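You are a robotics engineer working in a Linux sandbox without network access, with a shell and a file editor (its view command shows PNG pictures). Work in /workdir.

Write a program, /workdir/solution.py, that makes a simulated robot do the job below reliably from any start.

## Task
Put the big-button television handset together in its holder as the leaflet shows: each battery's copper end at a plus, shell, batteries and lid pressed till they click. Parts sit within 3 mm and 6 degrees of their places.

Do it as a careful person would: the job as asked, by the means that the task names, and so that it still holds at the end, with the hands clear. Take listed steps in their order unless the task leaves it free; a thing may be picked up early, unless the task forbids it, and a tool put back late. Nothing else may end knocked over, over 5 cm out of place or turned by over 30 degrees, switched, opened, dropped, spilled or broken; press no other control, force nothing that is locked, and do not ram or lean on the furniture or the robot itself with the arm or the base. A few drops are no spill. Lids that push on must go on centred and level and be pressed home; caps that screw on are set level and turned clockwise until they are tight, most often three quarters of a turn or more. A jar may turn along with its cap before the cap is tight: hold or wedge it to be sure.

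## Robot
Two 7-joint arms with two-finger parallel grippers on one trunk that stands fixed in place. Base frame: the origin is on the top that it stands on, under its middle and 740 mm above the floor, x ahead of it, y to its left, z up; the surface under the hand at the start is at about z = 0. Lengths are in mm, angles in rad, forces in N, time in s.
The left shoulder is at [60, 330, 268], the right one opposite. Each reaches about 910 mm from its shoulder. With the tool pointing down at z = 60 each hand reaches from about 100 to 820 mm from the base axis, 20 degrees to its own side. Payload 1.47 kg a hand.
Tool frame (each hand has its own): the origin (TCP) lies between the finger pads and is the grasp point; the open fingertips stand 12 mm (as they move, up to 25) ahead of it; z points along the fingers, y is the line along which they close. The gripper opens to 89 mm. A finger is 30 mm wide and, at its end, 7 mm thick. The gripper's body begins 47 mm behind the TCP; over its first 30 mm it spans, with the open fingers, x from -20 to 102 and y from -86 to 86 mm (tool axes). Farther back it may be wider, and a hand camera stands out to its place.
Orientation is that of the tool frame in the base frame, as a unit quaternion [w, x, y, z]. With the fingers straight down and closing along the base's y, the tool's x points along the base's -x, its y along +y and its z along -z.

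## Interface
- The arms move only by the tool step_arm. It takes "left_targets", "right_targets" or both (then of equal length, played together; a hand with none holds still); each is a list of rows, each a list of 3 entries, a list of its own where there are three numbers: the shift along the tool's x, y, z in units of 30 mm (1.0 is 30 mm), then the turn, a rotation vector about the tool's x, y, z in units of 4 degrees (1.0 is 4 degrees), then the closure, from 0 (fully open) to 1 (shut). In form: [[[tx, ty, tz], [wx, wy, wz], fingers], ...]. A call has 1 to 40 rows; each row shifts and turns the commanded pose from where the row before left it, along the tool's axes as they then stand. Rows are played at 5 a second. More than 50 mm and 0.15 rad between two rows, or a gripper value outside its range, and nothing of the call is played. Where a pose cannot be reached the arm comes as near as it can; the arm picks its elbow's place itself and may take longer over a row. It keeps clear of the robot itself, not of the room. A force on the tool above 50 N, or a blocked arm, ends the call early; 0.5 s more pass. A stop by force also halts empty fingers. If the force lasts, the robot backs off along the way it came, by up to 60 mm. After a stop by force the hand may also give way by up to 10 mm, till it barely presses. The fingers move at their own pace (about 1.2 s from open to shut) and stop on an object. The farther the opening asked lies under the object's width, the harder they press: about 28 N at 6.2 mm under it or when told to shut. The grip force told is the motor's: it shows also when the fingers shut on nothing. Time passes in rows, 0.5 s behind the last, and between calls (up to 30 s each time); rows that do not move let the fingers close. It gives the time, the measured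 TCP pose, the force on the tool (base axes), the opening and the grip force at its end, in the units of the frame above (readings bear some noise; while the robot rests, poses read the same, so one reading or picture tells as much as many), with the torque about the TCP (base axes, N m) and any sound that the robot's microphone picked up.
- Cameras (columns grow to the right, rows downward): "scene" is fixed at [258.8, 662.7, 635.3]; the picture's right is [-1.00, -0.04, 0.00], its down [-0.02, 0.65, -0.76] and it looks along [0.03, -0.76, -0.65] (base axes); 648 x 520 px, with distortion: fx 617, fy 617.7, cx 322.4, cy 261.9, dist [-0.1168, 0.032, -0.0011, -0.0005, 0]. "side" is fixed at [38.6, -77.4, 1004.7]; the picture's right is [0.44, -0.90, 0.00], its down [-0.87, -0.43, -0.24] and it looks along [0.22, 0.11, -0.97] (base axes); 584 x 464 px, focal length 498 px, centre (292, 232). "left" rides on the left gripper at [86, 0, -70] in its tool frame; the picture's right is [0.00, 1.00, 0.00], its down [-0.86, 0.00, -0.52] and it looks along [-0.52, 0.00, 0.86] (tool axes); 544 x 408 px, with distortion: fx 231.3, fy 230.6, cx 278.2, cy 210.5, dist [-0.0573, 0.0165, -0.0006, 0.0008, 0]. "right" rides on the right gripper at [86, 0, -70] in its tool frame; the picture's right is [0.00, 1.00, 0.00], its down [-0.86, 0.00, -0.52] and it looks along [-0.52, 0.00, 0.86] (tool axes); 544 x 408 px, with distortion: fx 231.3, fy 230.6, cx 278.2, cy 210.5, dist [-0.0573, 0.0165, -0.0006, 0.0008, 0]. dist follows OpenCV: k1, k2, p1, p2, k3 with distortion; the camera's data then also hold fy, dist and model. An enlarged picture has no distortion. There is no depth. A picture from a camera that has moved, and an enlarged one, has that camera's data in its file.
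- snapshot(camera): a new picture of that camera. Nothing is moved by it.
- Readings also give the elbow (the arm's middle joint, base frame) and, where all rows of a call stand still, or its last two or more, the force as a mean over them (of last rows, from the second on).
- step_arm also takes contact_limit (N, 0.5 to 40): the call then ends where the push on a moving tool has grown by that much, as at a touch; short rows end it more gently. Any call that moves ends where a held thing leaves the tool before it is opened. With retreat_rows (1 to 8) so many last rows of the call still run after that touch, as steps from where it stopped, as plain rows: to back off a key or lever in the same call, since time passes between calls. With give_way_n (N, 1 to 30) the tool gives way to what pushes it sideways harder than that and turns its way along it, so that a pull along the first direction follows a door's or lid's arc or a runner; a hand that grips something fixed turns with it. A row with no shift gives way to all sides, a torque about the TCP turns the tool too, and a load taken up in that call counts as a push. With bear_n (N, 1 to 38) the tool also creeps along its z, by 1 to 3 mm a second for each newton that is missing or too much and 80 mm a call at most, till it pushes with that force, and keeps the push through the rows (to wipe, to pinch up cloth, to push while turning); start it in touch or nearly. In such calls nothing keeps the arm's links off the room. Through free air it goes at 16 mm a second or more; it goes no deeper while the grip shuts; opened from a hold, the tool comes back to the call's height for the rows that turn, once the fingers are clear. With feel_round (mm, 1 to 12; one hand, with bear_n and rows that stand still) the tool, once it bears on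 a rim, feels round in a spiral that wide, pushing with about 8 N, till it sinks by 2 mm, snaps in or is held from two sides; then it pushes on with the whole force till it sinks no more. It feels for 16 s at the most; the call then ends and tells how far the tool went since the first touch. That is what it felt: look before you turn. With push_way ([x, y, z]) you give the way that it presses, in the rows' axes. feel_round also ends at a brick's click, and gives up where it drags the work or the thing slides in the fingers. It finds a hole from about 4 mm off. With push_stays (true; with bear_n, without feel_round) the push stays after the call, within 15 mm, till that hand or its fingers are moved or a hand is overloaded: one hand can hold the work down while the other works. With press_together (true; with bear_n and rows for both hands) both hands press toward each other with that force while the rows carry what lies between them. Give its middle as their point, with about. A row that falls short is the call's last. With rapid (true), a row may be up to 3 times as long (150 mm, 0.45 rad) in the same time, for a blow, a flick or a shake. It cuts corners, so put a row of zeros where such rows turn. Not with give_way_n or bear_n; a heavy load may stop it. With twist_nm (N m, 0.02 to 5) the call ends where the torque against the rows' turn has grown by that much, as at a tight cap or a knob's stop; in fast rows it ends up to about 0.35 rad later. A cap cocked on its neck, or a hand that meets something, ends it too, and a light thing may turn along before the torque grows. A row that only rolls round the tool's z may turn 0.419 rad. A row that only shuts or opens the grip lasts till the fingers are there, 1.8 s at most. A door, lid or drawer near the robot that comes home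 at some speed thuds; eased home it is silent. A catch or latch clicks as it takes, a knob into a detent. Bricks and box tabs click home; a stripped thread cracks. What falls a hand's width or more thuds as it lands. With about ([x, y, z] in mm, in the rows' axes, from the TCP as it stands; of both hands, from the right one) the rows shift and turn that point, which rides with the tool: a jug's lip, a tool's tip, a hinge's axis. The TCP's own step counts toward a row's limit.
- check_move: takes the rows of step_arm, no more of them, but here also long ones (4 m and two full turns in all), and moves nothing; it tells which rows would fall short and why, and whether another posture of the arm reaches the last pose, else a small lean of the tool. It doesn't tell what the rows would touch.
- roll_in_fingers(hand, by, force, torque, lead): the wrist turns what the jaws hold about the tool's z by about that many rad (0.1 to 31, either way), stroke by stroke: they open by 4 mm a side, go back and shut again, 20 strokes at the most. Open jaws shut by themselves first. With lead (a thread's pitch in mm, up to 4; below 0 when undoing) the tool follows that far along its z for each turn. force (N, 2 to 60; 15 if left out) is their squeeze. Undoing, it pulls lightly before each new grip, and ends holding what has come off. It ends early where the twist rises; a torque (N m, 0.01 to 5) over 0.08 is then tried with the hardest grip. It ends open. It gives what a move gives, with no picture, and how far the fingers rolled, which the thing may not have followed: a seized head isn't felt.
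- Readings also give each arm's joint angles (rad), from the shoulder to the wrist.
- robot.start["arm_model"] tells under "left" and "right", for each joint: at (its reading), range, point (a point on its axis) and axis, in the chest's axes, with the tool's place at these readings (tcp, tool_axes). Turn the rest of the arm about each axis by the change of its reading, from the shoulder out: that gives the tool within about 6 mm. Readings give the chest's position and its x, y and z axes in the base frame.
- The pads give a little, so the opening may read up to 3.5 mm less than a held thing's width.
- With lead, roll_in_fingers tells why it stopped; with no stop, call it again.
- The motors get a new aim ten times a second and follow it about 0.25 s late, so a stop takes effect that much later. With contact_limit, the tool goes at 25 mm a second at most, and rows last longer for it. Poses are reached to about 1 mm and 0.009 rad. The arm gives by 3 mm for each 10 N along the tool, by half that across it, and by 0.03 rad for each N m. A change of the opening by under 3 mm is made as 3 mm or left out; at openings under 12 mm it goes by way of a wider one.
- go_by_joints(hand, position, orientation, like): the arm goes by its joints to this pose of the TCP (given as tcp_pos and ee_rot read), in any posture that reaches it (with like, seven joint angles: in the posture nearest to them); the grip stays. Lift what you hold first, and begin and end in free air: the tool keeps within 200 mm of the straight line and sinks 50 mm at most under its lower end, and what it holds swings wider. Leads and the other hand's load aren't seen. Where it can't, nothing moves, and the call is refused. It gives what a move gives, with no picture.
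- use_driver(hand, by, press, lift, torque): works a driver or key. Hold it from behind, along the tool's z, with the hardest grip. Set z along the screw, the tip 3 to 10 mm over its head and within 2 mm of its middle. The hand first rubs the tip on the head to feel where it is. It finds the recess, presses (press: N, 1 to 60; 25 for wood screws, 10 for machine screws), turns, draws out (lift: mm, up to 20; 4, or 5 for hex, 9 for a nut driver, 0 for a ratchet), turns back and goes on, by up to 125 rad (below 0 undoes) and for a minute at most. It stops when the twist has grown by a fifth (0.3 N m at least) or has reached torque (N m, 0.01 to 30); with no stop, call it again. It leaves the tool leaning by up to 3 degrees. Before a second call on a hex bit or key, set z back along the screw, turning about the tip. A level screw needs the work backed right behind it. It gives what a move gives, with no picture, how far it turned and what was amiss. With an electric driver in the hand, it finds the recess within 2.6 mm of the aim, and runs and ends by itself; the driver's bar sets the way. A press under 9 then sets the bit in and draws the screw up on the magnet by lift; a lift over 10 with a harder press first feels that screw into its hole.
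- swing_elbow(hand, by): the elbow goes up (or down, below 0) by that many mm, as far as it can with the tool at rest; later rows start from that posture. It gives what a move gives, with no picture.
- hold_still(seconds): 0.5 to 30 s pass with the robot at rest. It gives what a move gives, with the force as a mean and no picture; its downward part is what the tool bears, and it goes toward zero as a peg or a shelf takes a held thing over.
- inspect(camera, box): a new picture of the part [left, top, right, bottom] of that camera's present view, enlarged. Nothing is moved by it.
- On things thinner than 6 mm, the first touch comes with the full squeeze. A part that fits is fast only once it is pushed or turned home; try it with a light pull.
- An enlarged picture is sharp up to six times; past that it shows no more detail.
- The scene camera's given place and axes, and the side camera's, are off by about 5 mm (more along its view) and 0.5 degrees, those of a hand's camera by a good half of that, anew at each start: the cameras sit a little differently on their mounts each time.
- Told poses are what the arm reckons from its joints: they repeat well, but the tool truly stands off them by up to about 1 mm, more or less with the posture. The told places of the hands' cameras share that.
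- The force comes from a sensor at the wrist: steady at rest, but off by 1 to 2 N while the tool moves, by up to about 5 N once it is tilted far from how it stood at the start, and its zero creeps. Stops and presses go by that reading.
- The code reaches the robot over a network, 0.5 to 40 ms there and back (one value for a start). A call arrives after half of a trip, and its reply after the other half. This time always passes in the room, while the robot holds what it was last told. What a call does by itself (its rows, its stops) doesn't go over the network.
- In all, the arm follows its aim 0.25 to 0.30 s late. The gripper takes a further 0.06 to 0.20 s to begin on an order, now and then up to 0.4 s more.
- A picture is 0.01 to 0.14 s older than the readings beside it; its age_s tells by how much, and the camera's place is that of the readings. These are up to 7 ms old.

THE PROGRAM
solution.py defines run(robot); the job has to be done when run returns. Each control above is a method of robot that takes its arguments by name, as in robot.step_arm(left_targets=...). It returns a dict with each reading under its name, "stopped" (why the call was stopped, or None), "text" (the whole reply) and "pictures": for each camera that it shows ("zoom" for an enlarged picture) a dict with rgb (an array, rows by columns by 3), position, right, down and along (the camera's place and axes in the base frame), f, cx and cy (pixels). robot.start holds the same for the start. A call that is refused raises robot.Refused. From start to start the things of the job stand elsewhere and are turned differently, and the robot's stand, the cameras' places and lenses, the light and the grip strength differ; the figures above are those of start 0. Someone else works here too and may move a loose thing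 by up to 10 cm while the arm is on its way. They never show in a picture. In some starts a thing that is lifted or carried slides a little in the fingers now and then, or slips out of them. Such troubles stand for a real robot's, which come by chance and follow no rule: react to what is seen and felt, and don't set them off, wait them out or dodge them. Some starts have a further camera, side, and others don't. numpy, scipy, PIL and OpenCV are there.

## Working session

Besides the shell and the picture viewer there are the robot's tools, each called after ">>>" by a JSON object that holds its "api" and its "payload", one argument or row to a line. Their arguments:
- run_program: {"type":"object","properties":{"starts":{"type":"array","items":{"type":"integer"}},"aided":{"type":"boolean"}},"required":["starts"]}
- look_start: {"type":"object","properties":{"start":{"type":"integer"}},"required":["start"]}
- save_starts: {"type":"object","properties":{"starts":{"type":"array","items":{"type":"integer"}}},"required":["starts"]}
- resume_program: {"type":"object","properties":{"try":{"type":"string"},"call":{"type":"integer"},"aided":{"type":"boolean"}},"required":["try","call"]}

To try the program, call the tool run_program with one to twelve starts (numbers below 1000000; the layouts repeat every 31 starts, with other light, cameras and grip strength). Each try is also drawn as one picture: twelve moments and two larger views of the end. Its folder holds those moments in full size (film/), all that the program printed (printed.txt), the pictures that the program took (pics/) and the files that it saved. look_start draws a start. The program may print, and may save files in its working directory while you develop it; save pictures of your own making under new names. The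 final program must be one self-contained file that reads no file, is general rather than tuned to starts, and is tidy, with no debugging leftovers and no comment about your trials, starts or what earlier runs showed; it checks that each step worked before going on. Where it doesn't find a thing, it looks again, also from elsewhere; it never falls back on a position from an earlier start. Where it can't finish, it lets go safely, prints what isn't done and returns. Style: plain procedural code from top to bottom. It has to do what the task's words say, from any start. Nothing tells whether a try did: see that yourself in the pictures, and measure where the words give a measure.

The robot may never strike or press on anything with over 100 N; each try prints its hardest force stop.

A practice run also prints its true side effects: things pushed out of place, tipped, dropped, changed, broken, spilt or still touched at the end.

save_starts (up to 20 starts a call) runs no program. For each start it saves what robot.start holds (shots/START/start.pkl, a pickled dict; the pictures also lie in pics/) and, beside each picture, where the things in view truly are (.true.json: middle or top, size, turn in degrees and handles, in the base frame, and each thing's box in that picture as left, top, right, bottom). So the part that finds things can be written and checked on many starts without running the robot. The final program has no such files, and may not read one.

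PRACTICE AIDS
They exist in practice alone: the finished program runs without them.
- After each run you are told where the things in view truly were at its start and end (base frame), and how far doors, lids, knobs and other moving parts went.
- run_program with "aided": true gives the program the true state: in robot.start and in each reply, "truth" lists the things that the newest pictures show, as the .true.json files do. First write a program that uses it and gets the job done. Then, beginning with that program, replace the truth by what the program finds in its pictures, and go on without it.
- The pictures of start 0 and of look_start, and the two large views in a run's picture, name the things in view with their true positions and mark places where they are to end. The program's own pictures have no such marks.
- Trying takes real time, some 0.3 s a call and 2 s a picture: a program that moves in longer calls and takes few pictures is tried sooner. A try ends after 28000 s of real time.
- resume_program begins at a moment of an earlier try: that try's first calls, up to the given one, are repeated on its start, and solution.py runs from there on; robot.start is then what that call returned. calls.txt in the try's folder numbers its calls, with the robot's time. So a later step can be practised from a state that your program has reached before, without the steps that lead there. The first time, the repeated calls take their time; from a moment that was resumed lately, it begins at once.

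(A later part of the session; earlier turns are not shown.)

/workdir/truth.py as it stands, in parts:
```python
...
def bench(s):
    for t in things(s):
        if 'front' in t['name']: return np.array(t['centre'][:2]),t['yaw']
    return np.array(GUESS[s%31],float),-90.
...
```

View /workdir/v/a.png

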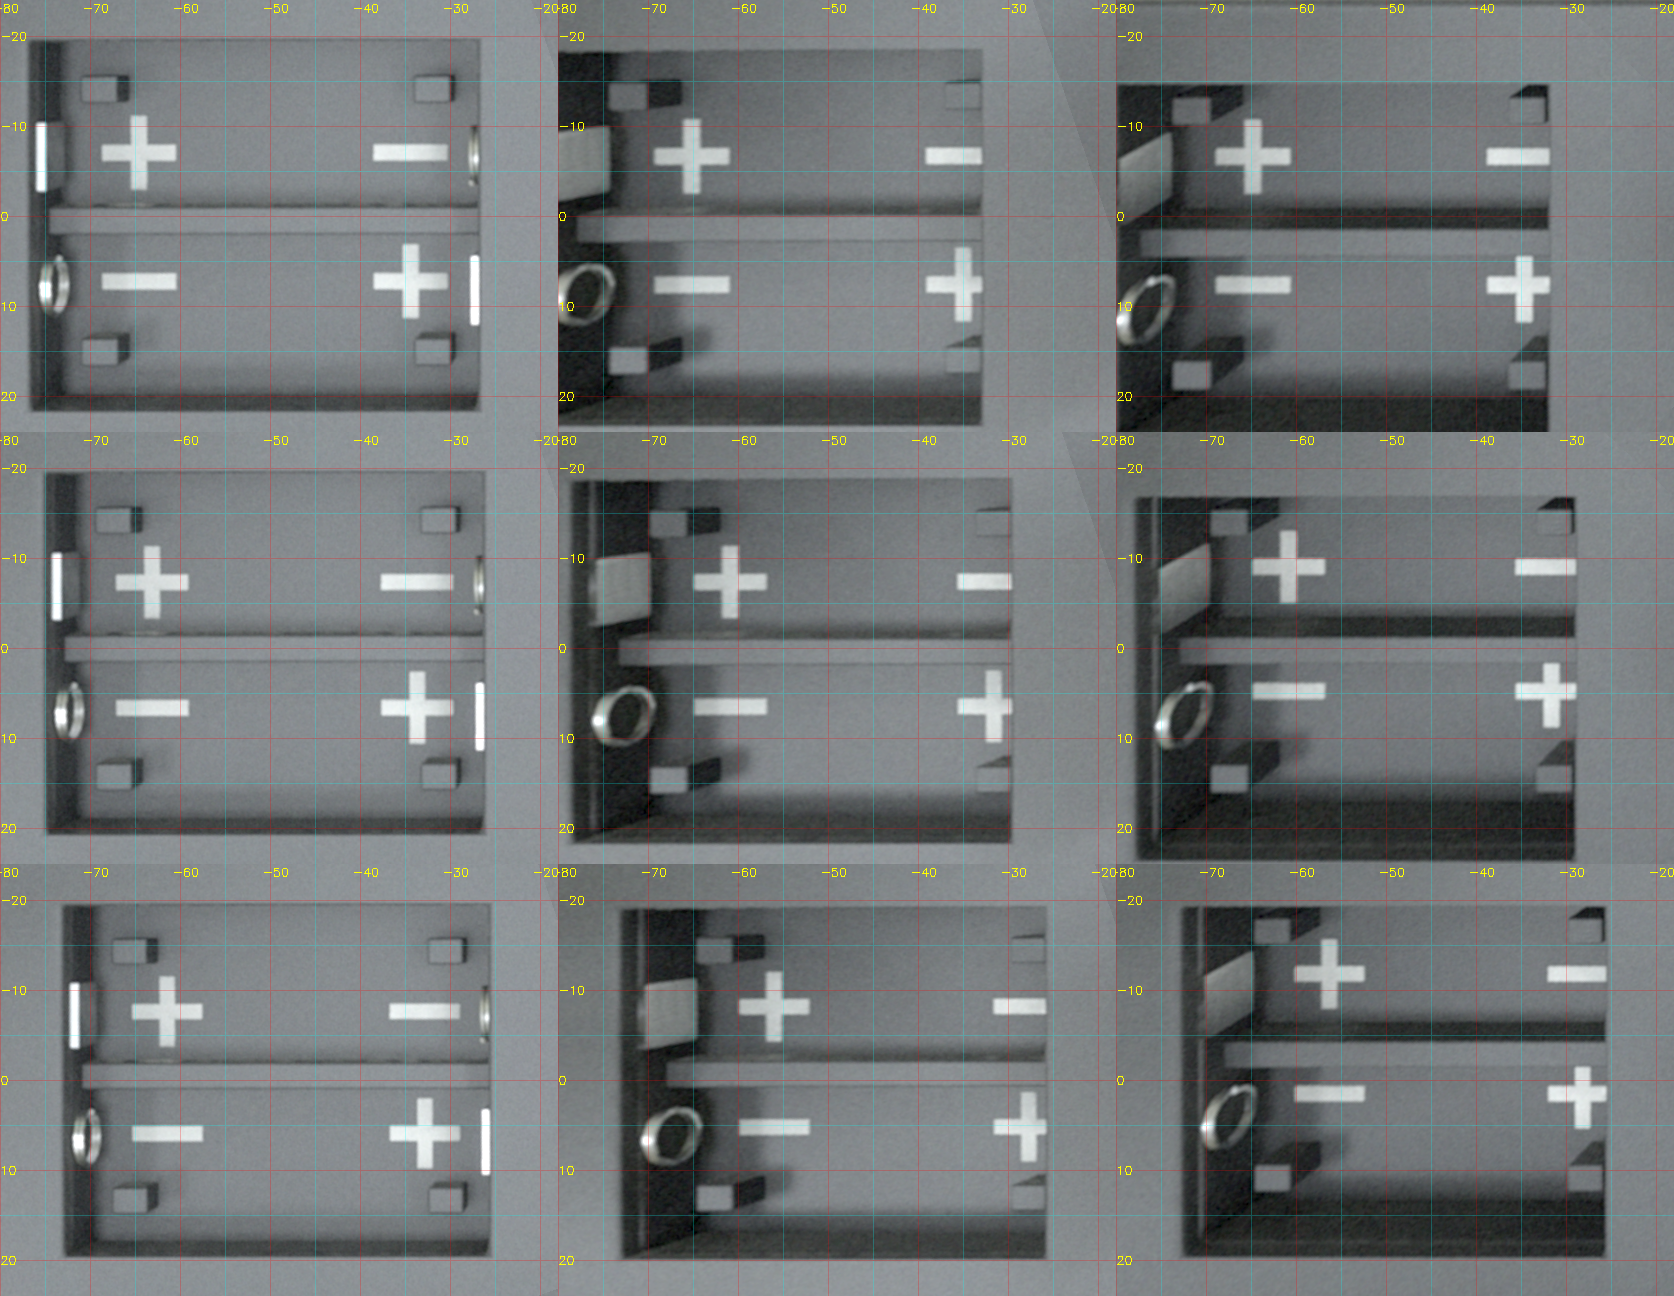

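```bash
mkdir -p /workdir/src; cd /workdir/src; cat > b_motion.py <<'E'

# ---------------------------------------------------------------- poses

def pose(position=(0, 0, 0), yaw=0.0, pitch=0.0):
    """A 4 x 4 pose; the angles are in degrees."""
    out = np.eye(4)
    out[:3, :3] = Rotation.from_euler("ZY", [yaw, pitch], degrees=True).as_matrix()
    out[:3, 3] = position
    return out


def twist(shift=(0, 0, 0), turn=(0, 0, 0)):
    """A 4 x 4 pose from a shift and a rotation vector."""
    out = pose(shift)
    out[:3, :3] = Rotation.from_rotvec(turn).as_matrix()
    return out


def turn_of(frame):
    return Rotation.from_matrix(frame[:3, :3]).as_rotvec()


def yaw_of(frame):
    """The heading of a frame, from its y axis, which pitching leaves alone."""
    return np.degrees(np.arctan2(-frame[0, 1], frame[1, 1]))


def apply(frame, points):
    return np.asarray(points, float) @ frame[:3, :3].T + frame[:3, 3]


def raised(frame, by):
    return pose((0, 0, by)) @ frame


def wrap(degrees, period=360):
    return (degrees + period / 2) % period - period / 2


def hand_pose(position, yaw, lean=0.0):
    """Fingers down, the camera looking towards yaw; a lean of 31 has it look straight down."""
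    return pose(position, yaw, 180 + lean)


# ---------------------------------------------------------------- moving

def call(name, **arguments):
    reply = getattr(job.robot, name)(**arguments)
    job.now.update(reply)
    return reply


def tool(hand):
    w, x, y, z = job.now[hand + "_ee_rot"]
    return twist(job.now[hand + "_tcp_pos"], Rotation.from_quat([x, y, z, w]).as_rotvec())


def rows_through(hand, frames):
    rows = []
    for here, there in zip(frames, frames[1:]):
        step = inv(here) @ there
        rows.append([(step[:3, 3] / 30).tolist(), (np.degrees(turn_of(step)) / 4).tolist(), job.closure[hand]])
    return rows


def winding(hand, frame):
    """How far the wrist is wound from the end of its range, in degrees."""
    out = frame[:2, 3] - SHOULDER[hand]
    return (SIDE[hand] * (yaw_of(frame) - np.degrees(np.arctan2(out[1], out[0]))) + 25) % 360 - 25


def path(hand, start, goal, step=48.0, rewind=True):
    """Poses along the straight line, turning the way round that the wrist's range allows."""
    turn = wrap(yaw_of(goal) - yaw_of(start))
    if rewind:
        wound = np.degrees(job.now[hand + "_joint angles"][6]) + 160
        wound += wrap(winding(hand, start) - wound)
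        turn += 360 * round((SIDE[hand] * (winding(hand, goal) - wound) - turn) / 360)
    lean = turn_of(inv(pose(yaw=turn) @ start) @ goal)
    shift = goal[:3, 3] - start[:3, 3]
    count = int(max(norm(shift) / step, (abs(np.radians(turn)) + norm(lean)) / 0.14)) + 1
    frames = []
    for part in np.linspace(0, 1, count + 1):
        frame = pose(yaw=part * turn) @ start @ twist(turn=part * lean)
        frame[:3, 3] = start[:3, 3] + part * shift
        frames.append(frame)
    return frames


def play(hand, frames, **options):
    """Plays the poses; gives why the robot stopped, or None."""
    rows = rows_through(hand, frames)
    for first in range(0, len(rows), 40):
        reply = call("step_arm", **{hand + "_targets": rows[first:first + 40]}, **options)
        if reply["stopped"]:
            return reply["stopped"]
    return None


def go(hand, *goals):
    """Moves through free air by way of the goals and lets the arm come to rest."""
    frames = [tool(hand)]
    for goal in goals:
        frames += path(hand, frames[-1], goal)[1:]
    return play(hand, frames + frames[-1:])
E
cat > c_camera.py <<'E'

# ---------------------------------------------------------------- pictures

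def camera_pose(picture):
    axes = np.c_[picture["right"], picture["down"], picture["along"]]
    return twist(picture["position"], Rotation.from_matrix(axes).as_rotvec())


def prepared(picture, camera):
    """A picture with its camera's pose and lens, corrected by the calibration."""
    mount, lens = job.mount.get(camera, (np.eye(4), 1.0))
    return SimpleNamespace(
        rgb=picture["rgb"], camera=camera, pose=camera_pose(picture) @ mount, dist=picture.get("dist"),
        focal=lens * np.array([picture["f"], picture.get("fy", picture["f"])]),
        centre=np.array([picture["cx"], picture["cy"]]))


def project(picture, points):
    local = apply(inv(picture.pose), points)
    depth = np.maximum(local[..., 2], 1e-3)
    x, y = np.clip(local[..., 0] / depth, -2, 2), np.clip(local[..., 1] / depth, -2, 2)
    if picture.dist is not None:
        k1, k2, p1, p2, k3 = picture.dist
        r2 = x * x + y * y
        radial = 1 + r2 * (k1 + r2 * (k2 + r2 * k3))
        x, y = (x * radial + 2 * p1 * x * y + p2 * (r2 + 2 * x * x),
                y * radial + 2 * p2 * x * y + p1 * (r2 + 2 * y * y))
    return np.stack([x, y], -1) * picture.focal + picture.centre


def snapshot(camera):
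    return prepared(job.robot.snapshot(camera=camera)["pictures"][camera], camera)


def enlarge(view, point, span):
    """An enlarged picture, about span mm wide, of what the view shows round the point."""
    size = np.array(view.rgb.shape[1::-1])
    width = span * view.focal[0] / apply(inv(view.pose), point)[2]
    half = np.clip(width / size[0], 1 / 6, 0.9) * size / 2
    middle = np.clip(project(view, point), half, size - half)
    box = np.r_[middle - half, middle + half].round().astype(int).tolist()
    return prepared(job.robot.inspect(camera=view.camera, box=box)["pictures"]["zoom"], view.camera)
E
cat > a_head.py <<'E'
from types import SimpleNamespace

import cv2
import numpy as np
from numpy.linalg import inv, norm
from scipy.optimize import least_squares
from scipy.spatial.transform import Rotation

SIDE = {"left": 1, "right": -1}
SHOULDER = {"left": np.array([60.0, 330.0]), "right": np.array([60.0, -330.0])}
CAMERA = np.array([86.0, 0.0, -70.0])
job = SimpleNamespace()
E
cat > x_collect.py <<'E'

import pickle,time
def view_pose(point,dist,yaw,lean):
    f=hand_pose((0,0,0),yaw,lean); ray=f[:3,:3]@np.array([-0.30,0,0.954])
    f[:3,3]=np.asarray(point)-dist*ray-f[:3,:3]@CAMERA; return f
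def park(hand):
    best=None
    for az in range(-75,76,15):
        p=np.r_[SHOULDER[hand]+300*np.array([np.cos(np.radians(az)),np.sin(np.radians(az))]),300]
        b=apply(inv(job.bench),p)
        sc=min(np.hypot(b[0],b[1]+40),520)-3*max(b[1]-100,0)-abs(az)*.3
        if best is None or sc>best[0]: best=(sc,p,az)
    t=tool(hand); t[2,3]=max(t[2,3],300)
    return go(hand,t,hand_pose(best[1],best[2]+SIDE[hand]*20))
def st(tag,h,goal=None):
    e=None if goal is None else (tool(h)[:3,3]-goal[:3,3]).round(1)
    print(tag,h,job.now['time_s'],job.now['stopped'],e,round(winding(h,tool(h))),np.round(job.now[h+'_joint angles'],1).tolist(),job.now[h+'_elbow'])
def run(robot):
    job.robot=robot; job.now=dict(robot.start); job.mount={}; job.closure={'left':0.,'right':0.}
    T=robot.start['truth']; out=[]
    L=[t for t in T if 'front' in t['name']]
    if L: c,y=L[0]['centre'][:2],L[0]['yaw']
    else:
        b=[t for t in T if 'board' in t['name']][0]['centre']
        c,y=min([(305,10),(305,-90),(355,-140)],key=lambda g:np.hypot(g[0]+100-b[0],g[1]-b[1]) if abs(b[0]-g[0]-105)<15 else 1e3),-90
        if b[0]==419: c=(305,-90)
    job.bench=pose((*c,0),y)
    d={h:norm(job.bench[:2,3]-SHOULDER[h]) for h in SIDE}
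    h=min(d,key=d.get); o=max(d,key=d.get)
    park(o); st('park',o)
    def best_yaw(p,opts): return min(opts,key=lambda y:abs(winding(h,hand_pose(p,y))-110))
    for i,(X,Y) in enumerate([(0,-130),(0,70),(-200,-20),(200,-40)]):
        p=apply(job.bench,(X,Y,0)); yw=best_yaw(p,[y+90,y-90]); g=view_pose(p,340,yw,15)
        if norm(p[:2]-SHOULDER[h])>700: continue
        go(h,g); st('survey',h,g); v=snapshot(h); out.append(('survey',i,v,tool(h)))
        if i<2:
            for t in T:
                b=apply(inv(job.bench),t['centre'])
                if any(k in t['name'] for k in('button','battery','lid','board','back')) and 'rest' not in t['name'] and (b[1]>-30)==(i==1):
                    out.append(('zoom',t,enlarge(v,t['centre'],max(t['size'])*1.3+20),tool(h)))
    p=apply(job.bench,(0,0,17)); az=np.degrees(np.arctan2(*(p[:2]-SHOULDER[h])[::-1]))
    for i,(dist,w,lean) in enumerate([(260,130,0),(200,130,28),(190,70,-12),(190,10,10)]):
        g=view_pose(p,dist,az+SIDE[h]*w,lean); go(h,g); st('cal',h,g); v=snapshot(h)
        out.append(('cal',i,[v]+[enlarge(v,apply(job.bench,(X,0,17)),110) for X in(-40,45)],tool(h)))
    for t in T:
        if 'ended' in t['name'] and t['centre'][2]>6:
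            p=np.array(t['centre']); yw=best_yaw(p,[t['yaw']+90,t['yaw']-90]); g=view_pose(p,200,yw,-10)
            if norm(p[:2]-SHOULDER[h])>700: continue
            go(h,raised(tool(h),50),raised(g,60),g); st('bat',h,g); v=snapshot(h); out.append(('bat',t,enlarge(v,p,75),tool(h)))
    for far in (300,900):
        r=robot.check_move(**{h+'_targets':rows_through(h,[tool(h),hand_pose((far-230,0,30),0)])}); print({k:v for k,v in r.items() if k!='truth'})
    pickle.dump((T,job.bench,out),open('data.pkl','wb'))
E
cat a_head.py b_motion.py c_camera.py x_collect.py > ../solution.py
```

```text
(no output)
```

>>> {"api": "run_program", "payload": {
  "starts": [3,12],
  "aided": true
}}

```text
start 3: the program ran to its end; ended at 37 s after 44 calls; force stops 0; side effects: none; picture: runs/007_start3/film.png
truly, at the start (base frame, mm): round button middle [452.0, 143.0, 8.0], turned -138.0 degrees; rocker button middle [200.0, 164.0, 8.0], turned 74.0 degrees; rocker button middle [272.0, 175.0, 8.0], turned -100.0 degrees; big round button middle [316.0, 148.0, 8.0], turned -75.0 degrees; square button middle [443.0, 186.0, 8.0], turned -13.0 degrees; square button middle [221.0, 81.0, 8.0], turned 86.0 degrees; square button middle [374.0, 238.0, 8.0], turned -139.0 degrees; square button middle [273.0, 118.0, 8.0], turned -111.0 degrees; circuit board middle [469.0, -42.0, 17.0], turned -89.0 degrees; handset back shell middle [152.0, -64.0, 10.0], turned -110.0 degrees; copper-ended battery middle [281.0, -273.0, 12.0], turned 105.0 degrees; copper-ended battery middle [376.0, -307.0, 5.0], turned 151.0 degrees; battery lid middle [390.0, -206.0, 18.0], turned -78.0 degrees; handset front shell middle [355.0, -40.0, 24.0], turned -90.0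 degrees; battery rest middle [341.0, -216.0, 9.0], turned -78.0 degrees; handset leaflet middle [618.0, 5.0, 133.0], turned -93.0 degrees
truly, at the end (base frame, mm): round button middle [452.0, 143.0, 8.0], turned -138.0 degrees; rocker button middle [200.0, 164.0, 8.0], turned 74.0 degrees; rocker button middle [272.0, 175.0, 8.0], turned -100.0 degrees; big round button middle [316.0, 148.0, 8.0], turned -75.0 degrees; square button middle [443.0, 186.0, 8.0], turned -13.0 degrees; square button middle [221.0, 81.0, 8.0], turned 86.0 degrees; square button middle [374.0, 238.0, 8.0], turned -139.0 degrees; square button middle [273.0, 118.0, 8.0], turned -111.0 degrees; circuit board middle [469.0, -42.0, 17.0], turned -89.0 degrees; handset back shell middle [152.0, -64.0, 10.0], turned -110.0 degrees; copper-ended battery middle [281.0, -273.0, 12.0], turned 105.0 degrees; copper-ended battery middle [376.0, -307.0, 5.0], turned 151.0 degrees; battery lid middle [390.0, -206.0, 18.0], turned -78.0 degrees; battery rest middle [341.0, -216.0, 9.0], turned -78.0 degrees; video lead middle [294.0, -405.0, 3.0]; video plug middle [408.0, -353.0, 6.0], turned -90.0 degrees
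park left 2.5 None None 20 [0.5, -0.9, -0.7, 2.3, -0.5, 1.6, -2.2] [-100.1, 466.0, 479.0]
survey right 4.1 None [-0.3 -0.1 -0.1] 53 [1.1, -0.2, -0.2, 2.2, 0.1, 1.3, -2.3] [58.8, -353.0, 564.9]
survey right 5.9 None [ 1.3 -0.6 -0.4] 35 [0.8, 0.3, -0.3, 1.6, 0.2, 1.5, -2.7] [166.1, -240.1, 531.2]
survey right 7.7 None [-1.3  0.3  0.2] 57 [1.0, 0.6, -0.2, 1.2, 0.3, 1.6, -2.3] [170.1, -162.1, 488.0]
survey right 13.0 None [ 0.6 -0.3  0.2] 203 [0.4, -1.2, 0.1, 2.9, -0.0, 1.3, 0.4] [-178.1, -423.9, 420.8]
cal right 16.5 None [ 0.2 -0.4 -0. ] 129 [0.9, -0.2, -0.1, 2.3, -0.0, 1.0, -0.9] [67.0, -331.9, 566.0]
cal right 18.1 None [0.8 0.1 0.3] 120 [1.0, -0.3, -0.6, 2.7, 0.6, 0.6, -1.7] [69.1, -370.9, 563.2]
cal right 21.4 None [-0.1  0.1 -0.3] 70 [1.1, -0.1, -0.2, 2.4, -0.3, 0.7, -1.6] [85.0, -310.1, 564.0]
cal right 24.4 None [-0.3 -0.2  1.2] 9 [1.0, 0.2, -0.3, 2.1, 0.1, 1.0, -3.1] [134.9, -240.0, 542.0]
bat right 37.3 None [ 1.5  0.3 23.8] 43 [-0.8, -1.8, 1.0, 2.9, 1.0, 1.7, 3.1] [-119.9, -93.9, 244.9]
{'stopped': None, 'text': "right hand would fall short: row 1 (row 1: the arm would meet the robot's body; short by 366.0 mm and 0.524 rad; no clear posture reaches the last pose from here; it does with the tool turned by [-0.524, 0.0, 0.0] rad about the base axes)", 'right hand would fall short': "row 1 (row 1: the arm would meet the robot's body; short by 366.0 mm and 0.524 rad; no clear posture reaches the last pose from here; it does with the tool turned by [-0.524, 0.0, 0.0] rad about the base axes)", 'pictures': {}}
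{'stopped': None, 'text': "right hand would fall short: row 1 (row 1: the arm would meet the robot's body; short by 426.0 mm and 0.454 rad; another posture of the arm reaches the last pose)", 'right hand would fall short': "row 1 (row 1: the arm would meet the robot's body; short by 426.0 mm and 0.454 rad; another posture of the arm reaches the last pose)", 'pictures': {}}

start 12: the program ran to its end; ended at 32 s after 43 calls; force stops 0; side effects: none; picture: runs/007_start12/film.png
truly, at the start (base frame, mm): round button middle [300.0, 325.0, 8.0], turned 81.0 degrees; rocker button middle [412.0, 204.0, 8.0], turned -167.0 degrees; rocker button middle [195.0, 433.0, 8.0], turned -100.0 degrees; big round button middle [384.0, 302.0, 8.0], turned 17.0 degrees; square button middle [211.0, 367.0, 8.0], turned -85.0 degrees; square button middle [501.0, 387.0, 8.0], turned -108.0 degrees; square button middle [258.0, 269.0, 8.0], turned -164.0 degrees; square button middle [420.0, 359.0, 8.0], turned 19.0 degrees; circuit board middle [315.0, 540.0, 17.0], turned 48.0 degrees; handset back shell middle [619.0, 450.0, 10.0], turned -177.0 degrees; copper-ended battery middle [624.0, 673.0, 5.0], turned -165.0 degrees; copper-ended battery middle [513.0, 657.0, 13.0], turned 63.0 degrees; battery lid middle [456.0, 687.0, 18.0], turned 63.0 degrees; handset leaflet middle [210.0, 670.0, 133.0], turned 45.0 degrees; ribbed rest middle [315.0, 540.0, 6.0], turned 48.0 degrees; handset front shell middle [414.0, 492.0, 24.0], turned 45.0 degrees
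truly, at the end (base frame, mm): round button middle [300.0, 325.0, 8.0], turned 81.0 degrees; rocker button middle [412.0, 204.0, 8.0], turned -167.0 degrees; rocker button middle [195.0, 433.0, 8.0], turned -100.0 degrees; big round button middle [384.0, 302.0, 8.0], turned 17.0 degrees; square button middle [211.0, 367.0, 8.0], turned -85.0 degrees; square button middle [501.0, 387.0, 8.0], turned -108.0 degrees; square button middle [258.0, 269.0, 8.0], turned -164.0 degrees; square button middle [420.0, 359.0, 8.0], turned 19.0 degrees; circuit board middle [315.0, 540.0, 17.0], turned 48.0 degrees; handset back shell middle [619.0, 450.0, 10.0], turned -177.0 degrees; copper-ended battery middle [624.0, 673.0, 5.0], turned -165.0 degrees; copper-ended battery middle [513.0, 657.0, 13.0], turned 63.0 degrees; battery lid middle [456.0, 687.0, 18.0], turned 63.0 degrees; battery rest middle [500.0, 664.0, 9.0], turned 63.0 degrees; video plug middle [598.0, 750.0, 6.0], turned 45.0 degrees; router middle [469.0, 857.0, 80.0], turned 45.0 degrees
park right 3.0 None None 20 [0.4, -0.7, -0.3, 2.4, -0.2, 1.4, -2.6] [-59.9, -402.0, 530.9]
survey left 9.7 None [0.4 0.2 0.3] 120 [0.2, -0.3, -0.5, 2.3, 0.1, 1.0, -1.2] [27.0, 359.0, 561.8]
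survey left 11.7 None [-1.2 -0.  -0.3] 92 [-0.1, -0.5, -0.7, 2.4, -0.1, 1.2, -1.5] [-47.2, 356.8, 545.1]
survey left 14.3 stopped in row 6 (left hand): the arm was blocked; the commanded pose is now the measured one [18.4 46.5 -0.8] 113 [-0.3, -1.0, -0.3, 2.8, -0.0, 1.3, -1.2] [-164.0, 284.1, 457.9]
survey left 16.8 None [-0.1 -0.4 -1. ] 103 [-0.2, 0.4, -0.6, 1.6, 0.5, 1.3, -1.7] [202.8, 385.0, 523.2]
cal left 18.6 None [0.1 1.  0.6] 129 [0.1, -0.3, -0.5, 2.4, -0.2, 1.0, -0.8] [25.0, 357.2, 562.0]
cal left 20.2 None [-0.8 -1.2  0.1] 120 [0.1, -0.5, -1.0, 2.8, 0.1, 0.5, -1.4] [-55.9, 387.9, 536.1]
cal left 23.7 None [-0.1 -0.   0. ] 69 [0.3, -0.2, -0.7, 2.5, -0.5, 0.8, -1.5] [55.9, 366.0, 563.0]
cal left 26.8 None [ 0.3  0.8 -0. ] 9 [-0.1, 0.2, -0.3, 2.1, 0.1, 1.0, -3.1] [154.9, 359.8, 547.8]
bat left 32.0 None [ 0.6 -0.3  0. ] 117 [-0.1, 0.5, -0.5, 1.7, 0.1, 1.1, -1.1] [235.9, 378.2, 503.9]
{'stopped': None, 'text': "left hand would fall short: row 1 (row 1: the arm would meet the robot's body; short by 66.0 mm and 0.227 rad; no clear posture reaches the last pose from here; it does with the tool turned by [-0.524, 0.0, 0.0] rad about the base axes)", 'left hand would fall short': "row 1 (row 1: the arm would meet the robot's body; short by 66.0 mm and 0.227 rad; no clear posture reaches the last pose from here; it does with the tool turned by [-0.524, 0.0, 0.0] rad about the base axes)", 'pictures': {}}
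{'stopped': None, 'text': 'every row is in reach', 'every row is in reach': '', 'pictures': {}}
```

```bash
df -h /workdir | tail -1; du -sh /workdir/runs
```

```text
/dev/vda        252G  1.8G   80G   3% /
263M	/workdir/runs
```

```bash
cd /workdir/src; cat >> b_motion.py <<'E'


def strain(hand, frame):
    """How unwelcome a hand pose is: 0 is easy, and above 100 it is hardly to be had."""
    wrist = apply(frame, (0, 0, -245))
    reach = norm(wrist[:2] - SHOULDER[hand])
    stretch = np.hypot(reach - 76, wrist[2] - 268) + 76
    cramped = 260 + 0.35 * max(frame[2, 3] - 30, 0) - reach
    cost = max(cramped, 0) + max(stretch - 620, 0) + 0.3 * max(abs(winding(hand, frame) - 140) - 110, 0)
    if job.bench is not None:
        x, y, z = apply(inv(job.bench) @ frame, HAND_CORNERS).T
        leaflet = np.minimum(y - 135 - 0.65 * z, 320 - abs(x))
        router = np.minimum(np.minimum(y - 125, x - 245), 180 - z)
        cost += 2 * max(leaflet.max(), router.max(), y.max() - 310, 0)
    return cost


def effort(hand, frame):
    """The strain of a pose, plus a little for the way there."""
    here = tool(hand)
    return strain(hand, frame) + 0.05 * abs(winding(hand, frame) - winding(hand, here))


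def viewpoint(point, distance, yaw, lean):
    """The hand pose that shows the point in the part of the picture which the fingers leave free."""
    frame = hand_pose((0, 0, 0), yaw, lean)
    frame[:3, 3] = point - apply(frame, CAMERA + distance * np.array([-0.3, 0, 0.954]))
    return frame


def park(hand):
    """Takes a hand up and out of the other's way."""
    spots = [hand_pose((*(SHOULDER[hand] + 370 * pose(yaw=way)[:2, 0]), 300), way + 30 * SIDE[hand])
             for way in range(-75, 76, 15)]
    work = apply(job.bench, (0, -40, 0))[:2]
    spot = min(spots, key=lambda frame: strain(hand, frame) - min(norm(frame[:2, 3] - work), 600))
    here = tool(hand)
    if norm(here[:3, 3] - spot[:3, 3]) > 20:
        go(hand, raised(here, max(200 - here[2, 3], 0)), spot)
E
sed -i 's/^job = Simple/HAND_CORNERS = np.array([(115, 25, -50), (115, -25, -50), (115, 0, -90), (20, 65, -47), (20, -65, -47),\n                         (-45, 0, -100), (-60, 0, -200), (0, 60, -200), (0, -60, -200), (60, 0, -200)])\njob = Simple/' a_head.py
python3 - <<'E'
s=open('x_collect.py').read()
a=s.index('def view_pose'); b=s.index('def st(')
s=s[:a]+s[b:]
a=s.index('    def best_yaw'); b=s.index('    pickle.dump')
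s=s[:a]+'''    for i,(X,Y) in enumerate([(0,-130),(0,70),(-200,-20),(200,-40)]):
        p=apply(job.bench,(X,Y,0))
        g=min([viewpoint(p,340,yw,l) for yw in (range(0,360,30) if i>1 else (y+90,y-90)) for l in(15,0)],key=lambda f:effort(h,f)+20*(1+f[2,2])*-10)
        if strain(h,g)>100: print('skip',i); continue
        go(h,g); st('survey',h,g); v=snapshot(h); out.append(('survey',i,v,tool(h)))
        if i<2:
            for t in T:
                b=apply(inv(job.bench),t['centre'])
                if any(k in t['name'] for k in('button','battery','lid','board','back')) and 'rest' not in t['name'] and (b[1]>-30)==(i==1):
                    out.append(('zoom',t,enlarge(v,t['centre'],max(t['size'])*1.3+20),tool(h)))
    p=apply(job.bench,(0,0,17)); az=np.degrees(np.arctan2(*(p[:2]-SHOULDER[h])[::-1]))
    for i,(dist,w,lean) in enumerate([(260,150,0),(200,130,25),(190,90,-12),(190,30,10)]):
        g=viewpoint(p,dist,az+SIDE[h]*w,lean); go(h,g); st('cal',h,g); v=snapshot(h)
        out.append(('cal',i,[v]+[enlarge(v,apply(job.bench,(X,0,17)),110) for X in(-40,45)],tool(h)))
    for t in T:
        if 'ended' in t['name'] and t['centre'][2]>6:
            p=np.array(t['centre']); g=min([viewpoint(p,200,yw,-5) for yw in range(0,360,30)],key=lambda f:effort(h,f))
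            if strain(h,g)>60: continue
            go(h,raised(tool(h),50),raised(g,60),g); st('bat',h,g); v=snapshot(h); out.append(('bat',t,enlarge(v,p,75),tool(h)))
'''+s[b:]
s=s.replace("    print(tag,h,job.now['time_s']","    if job.now['stopped'] or (e is not None and norm(e)>3): print(tag,h,job.now['time_s']")
open('x_collect.py','w').write(s)
E
cat a_head.py b_motion.py c_camera.py x_collect.py > ../solution.py
```

```text
(no output)
```

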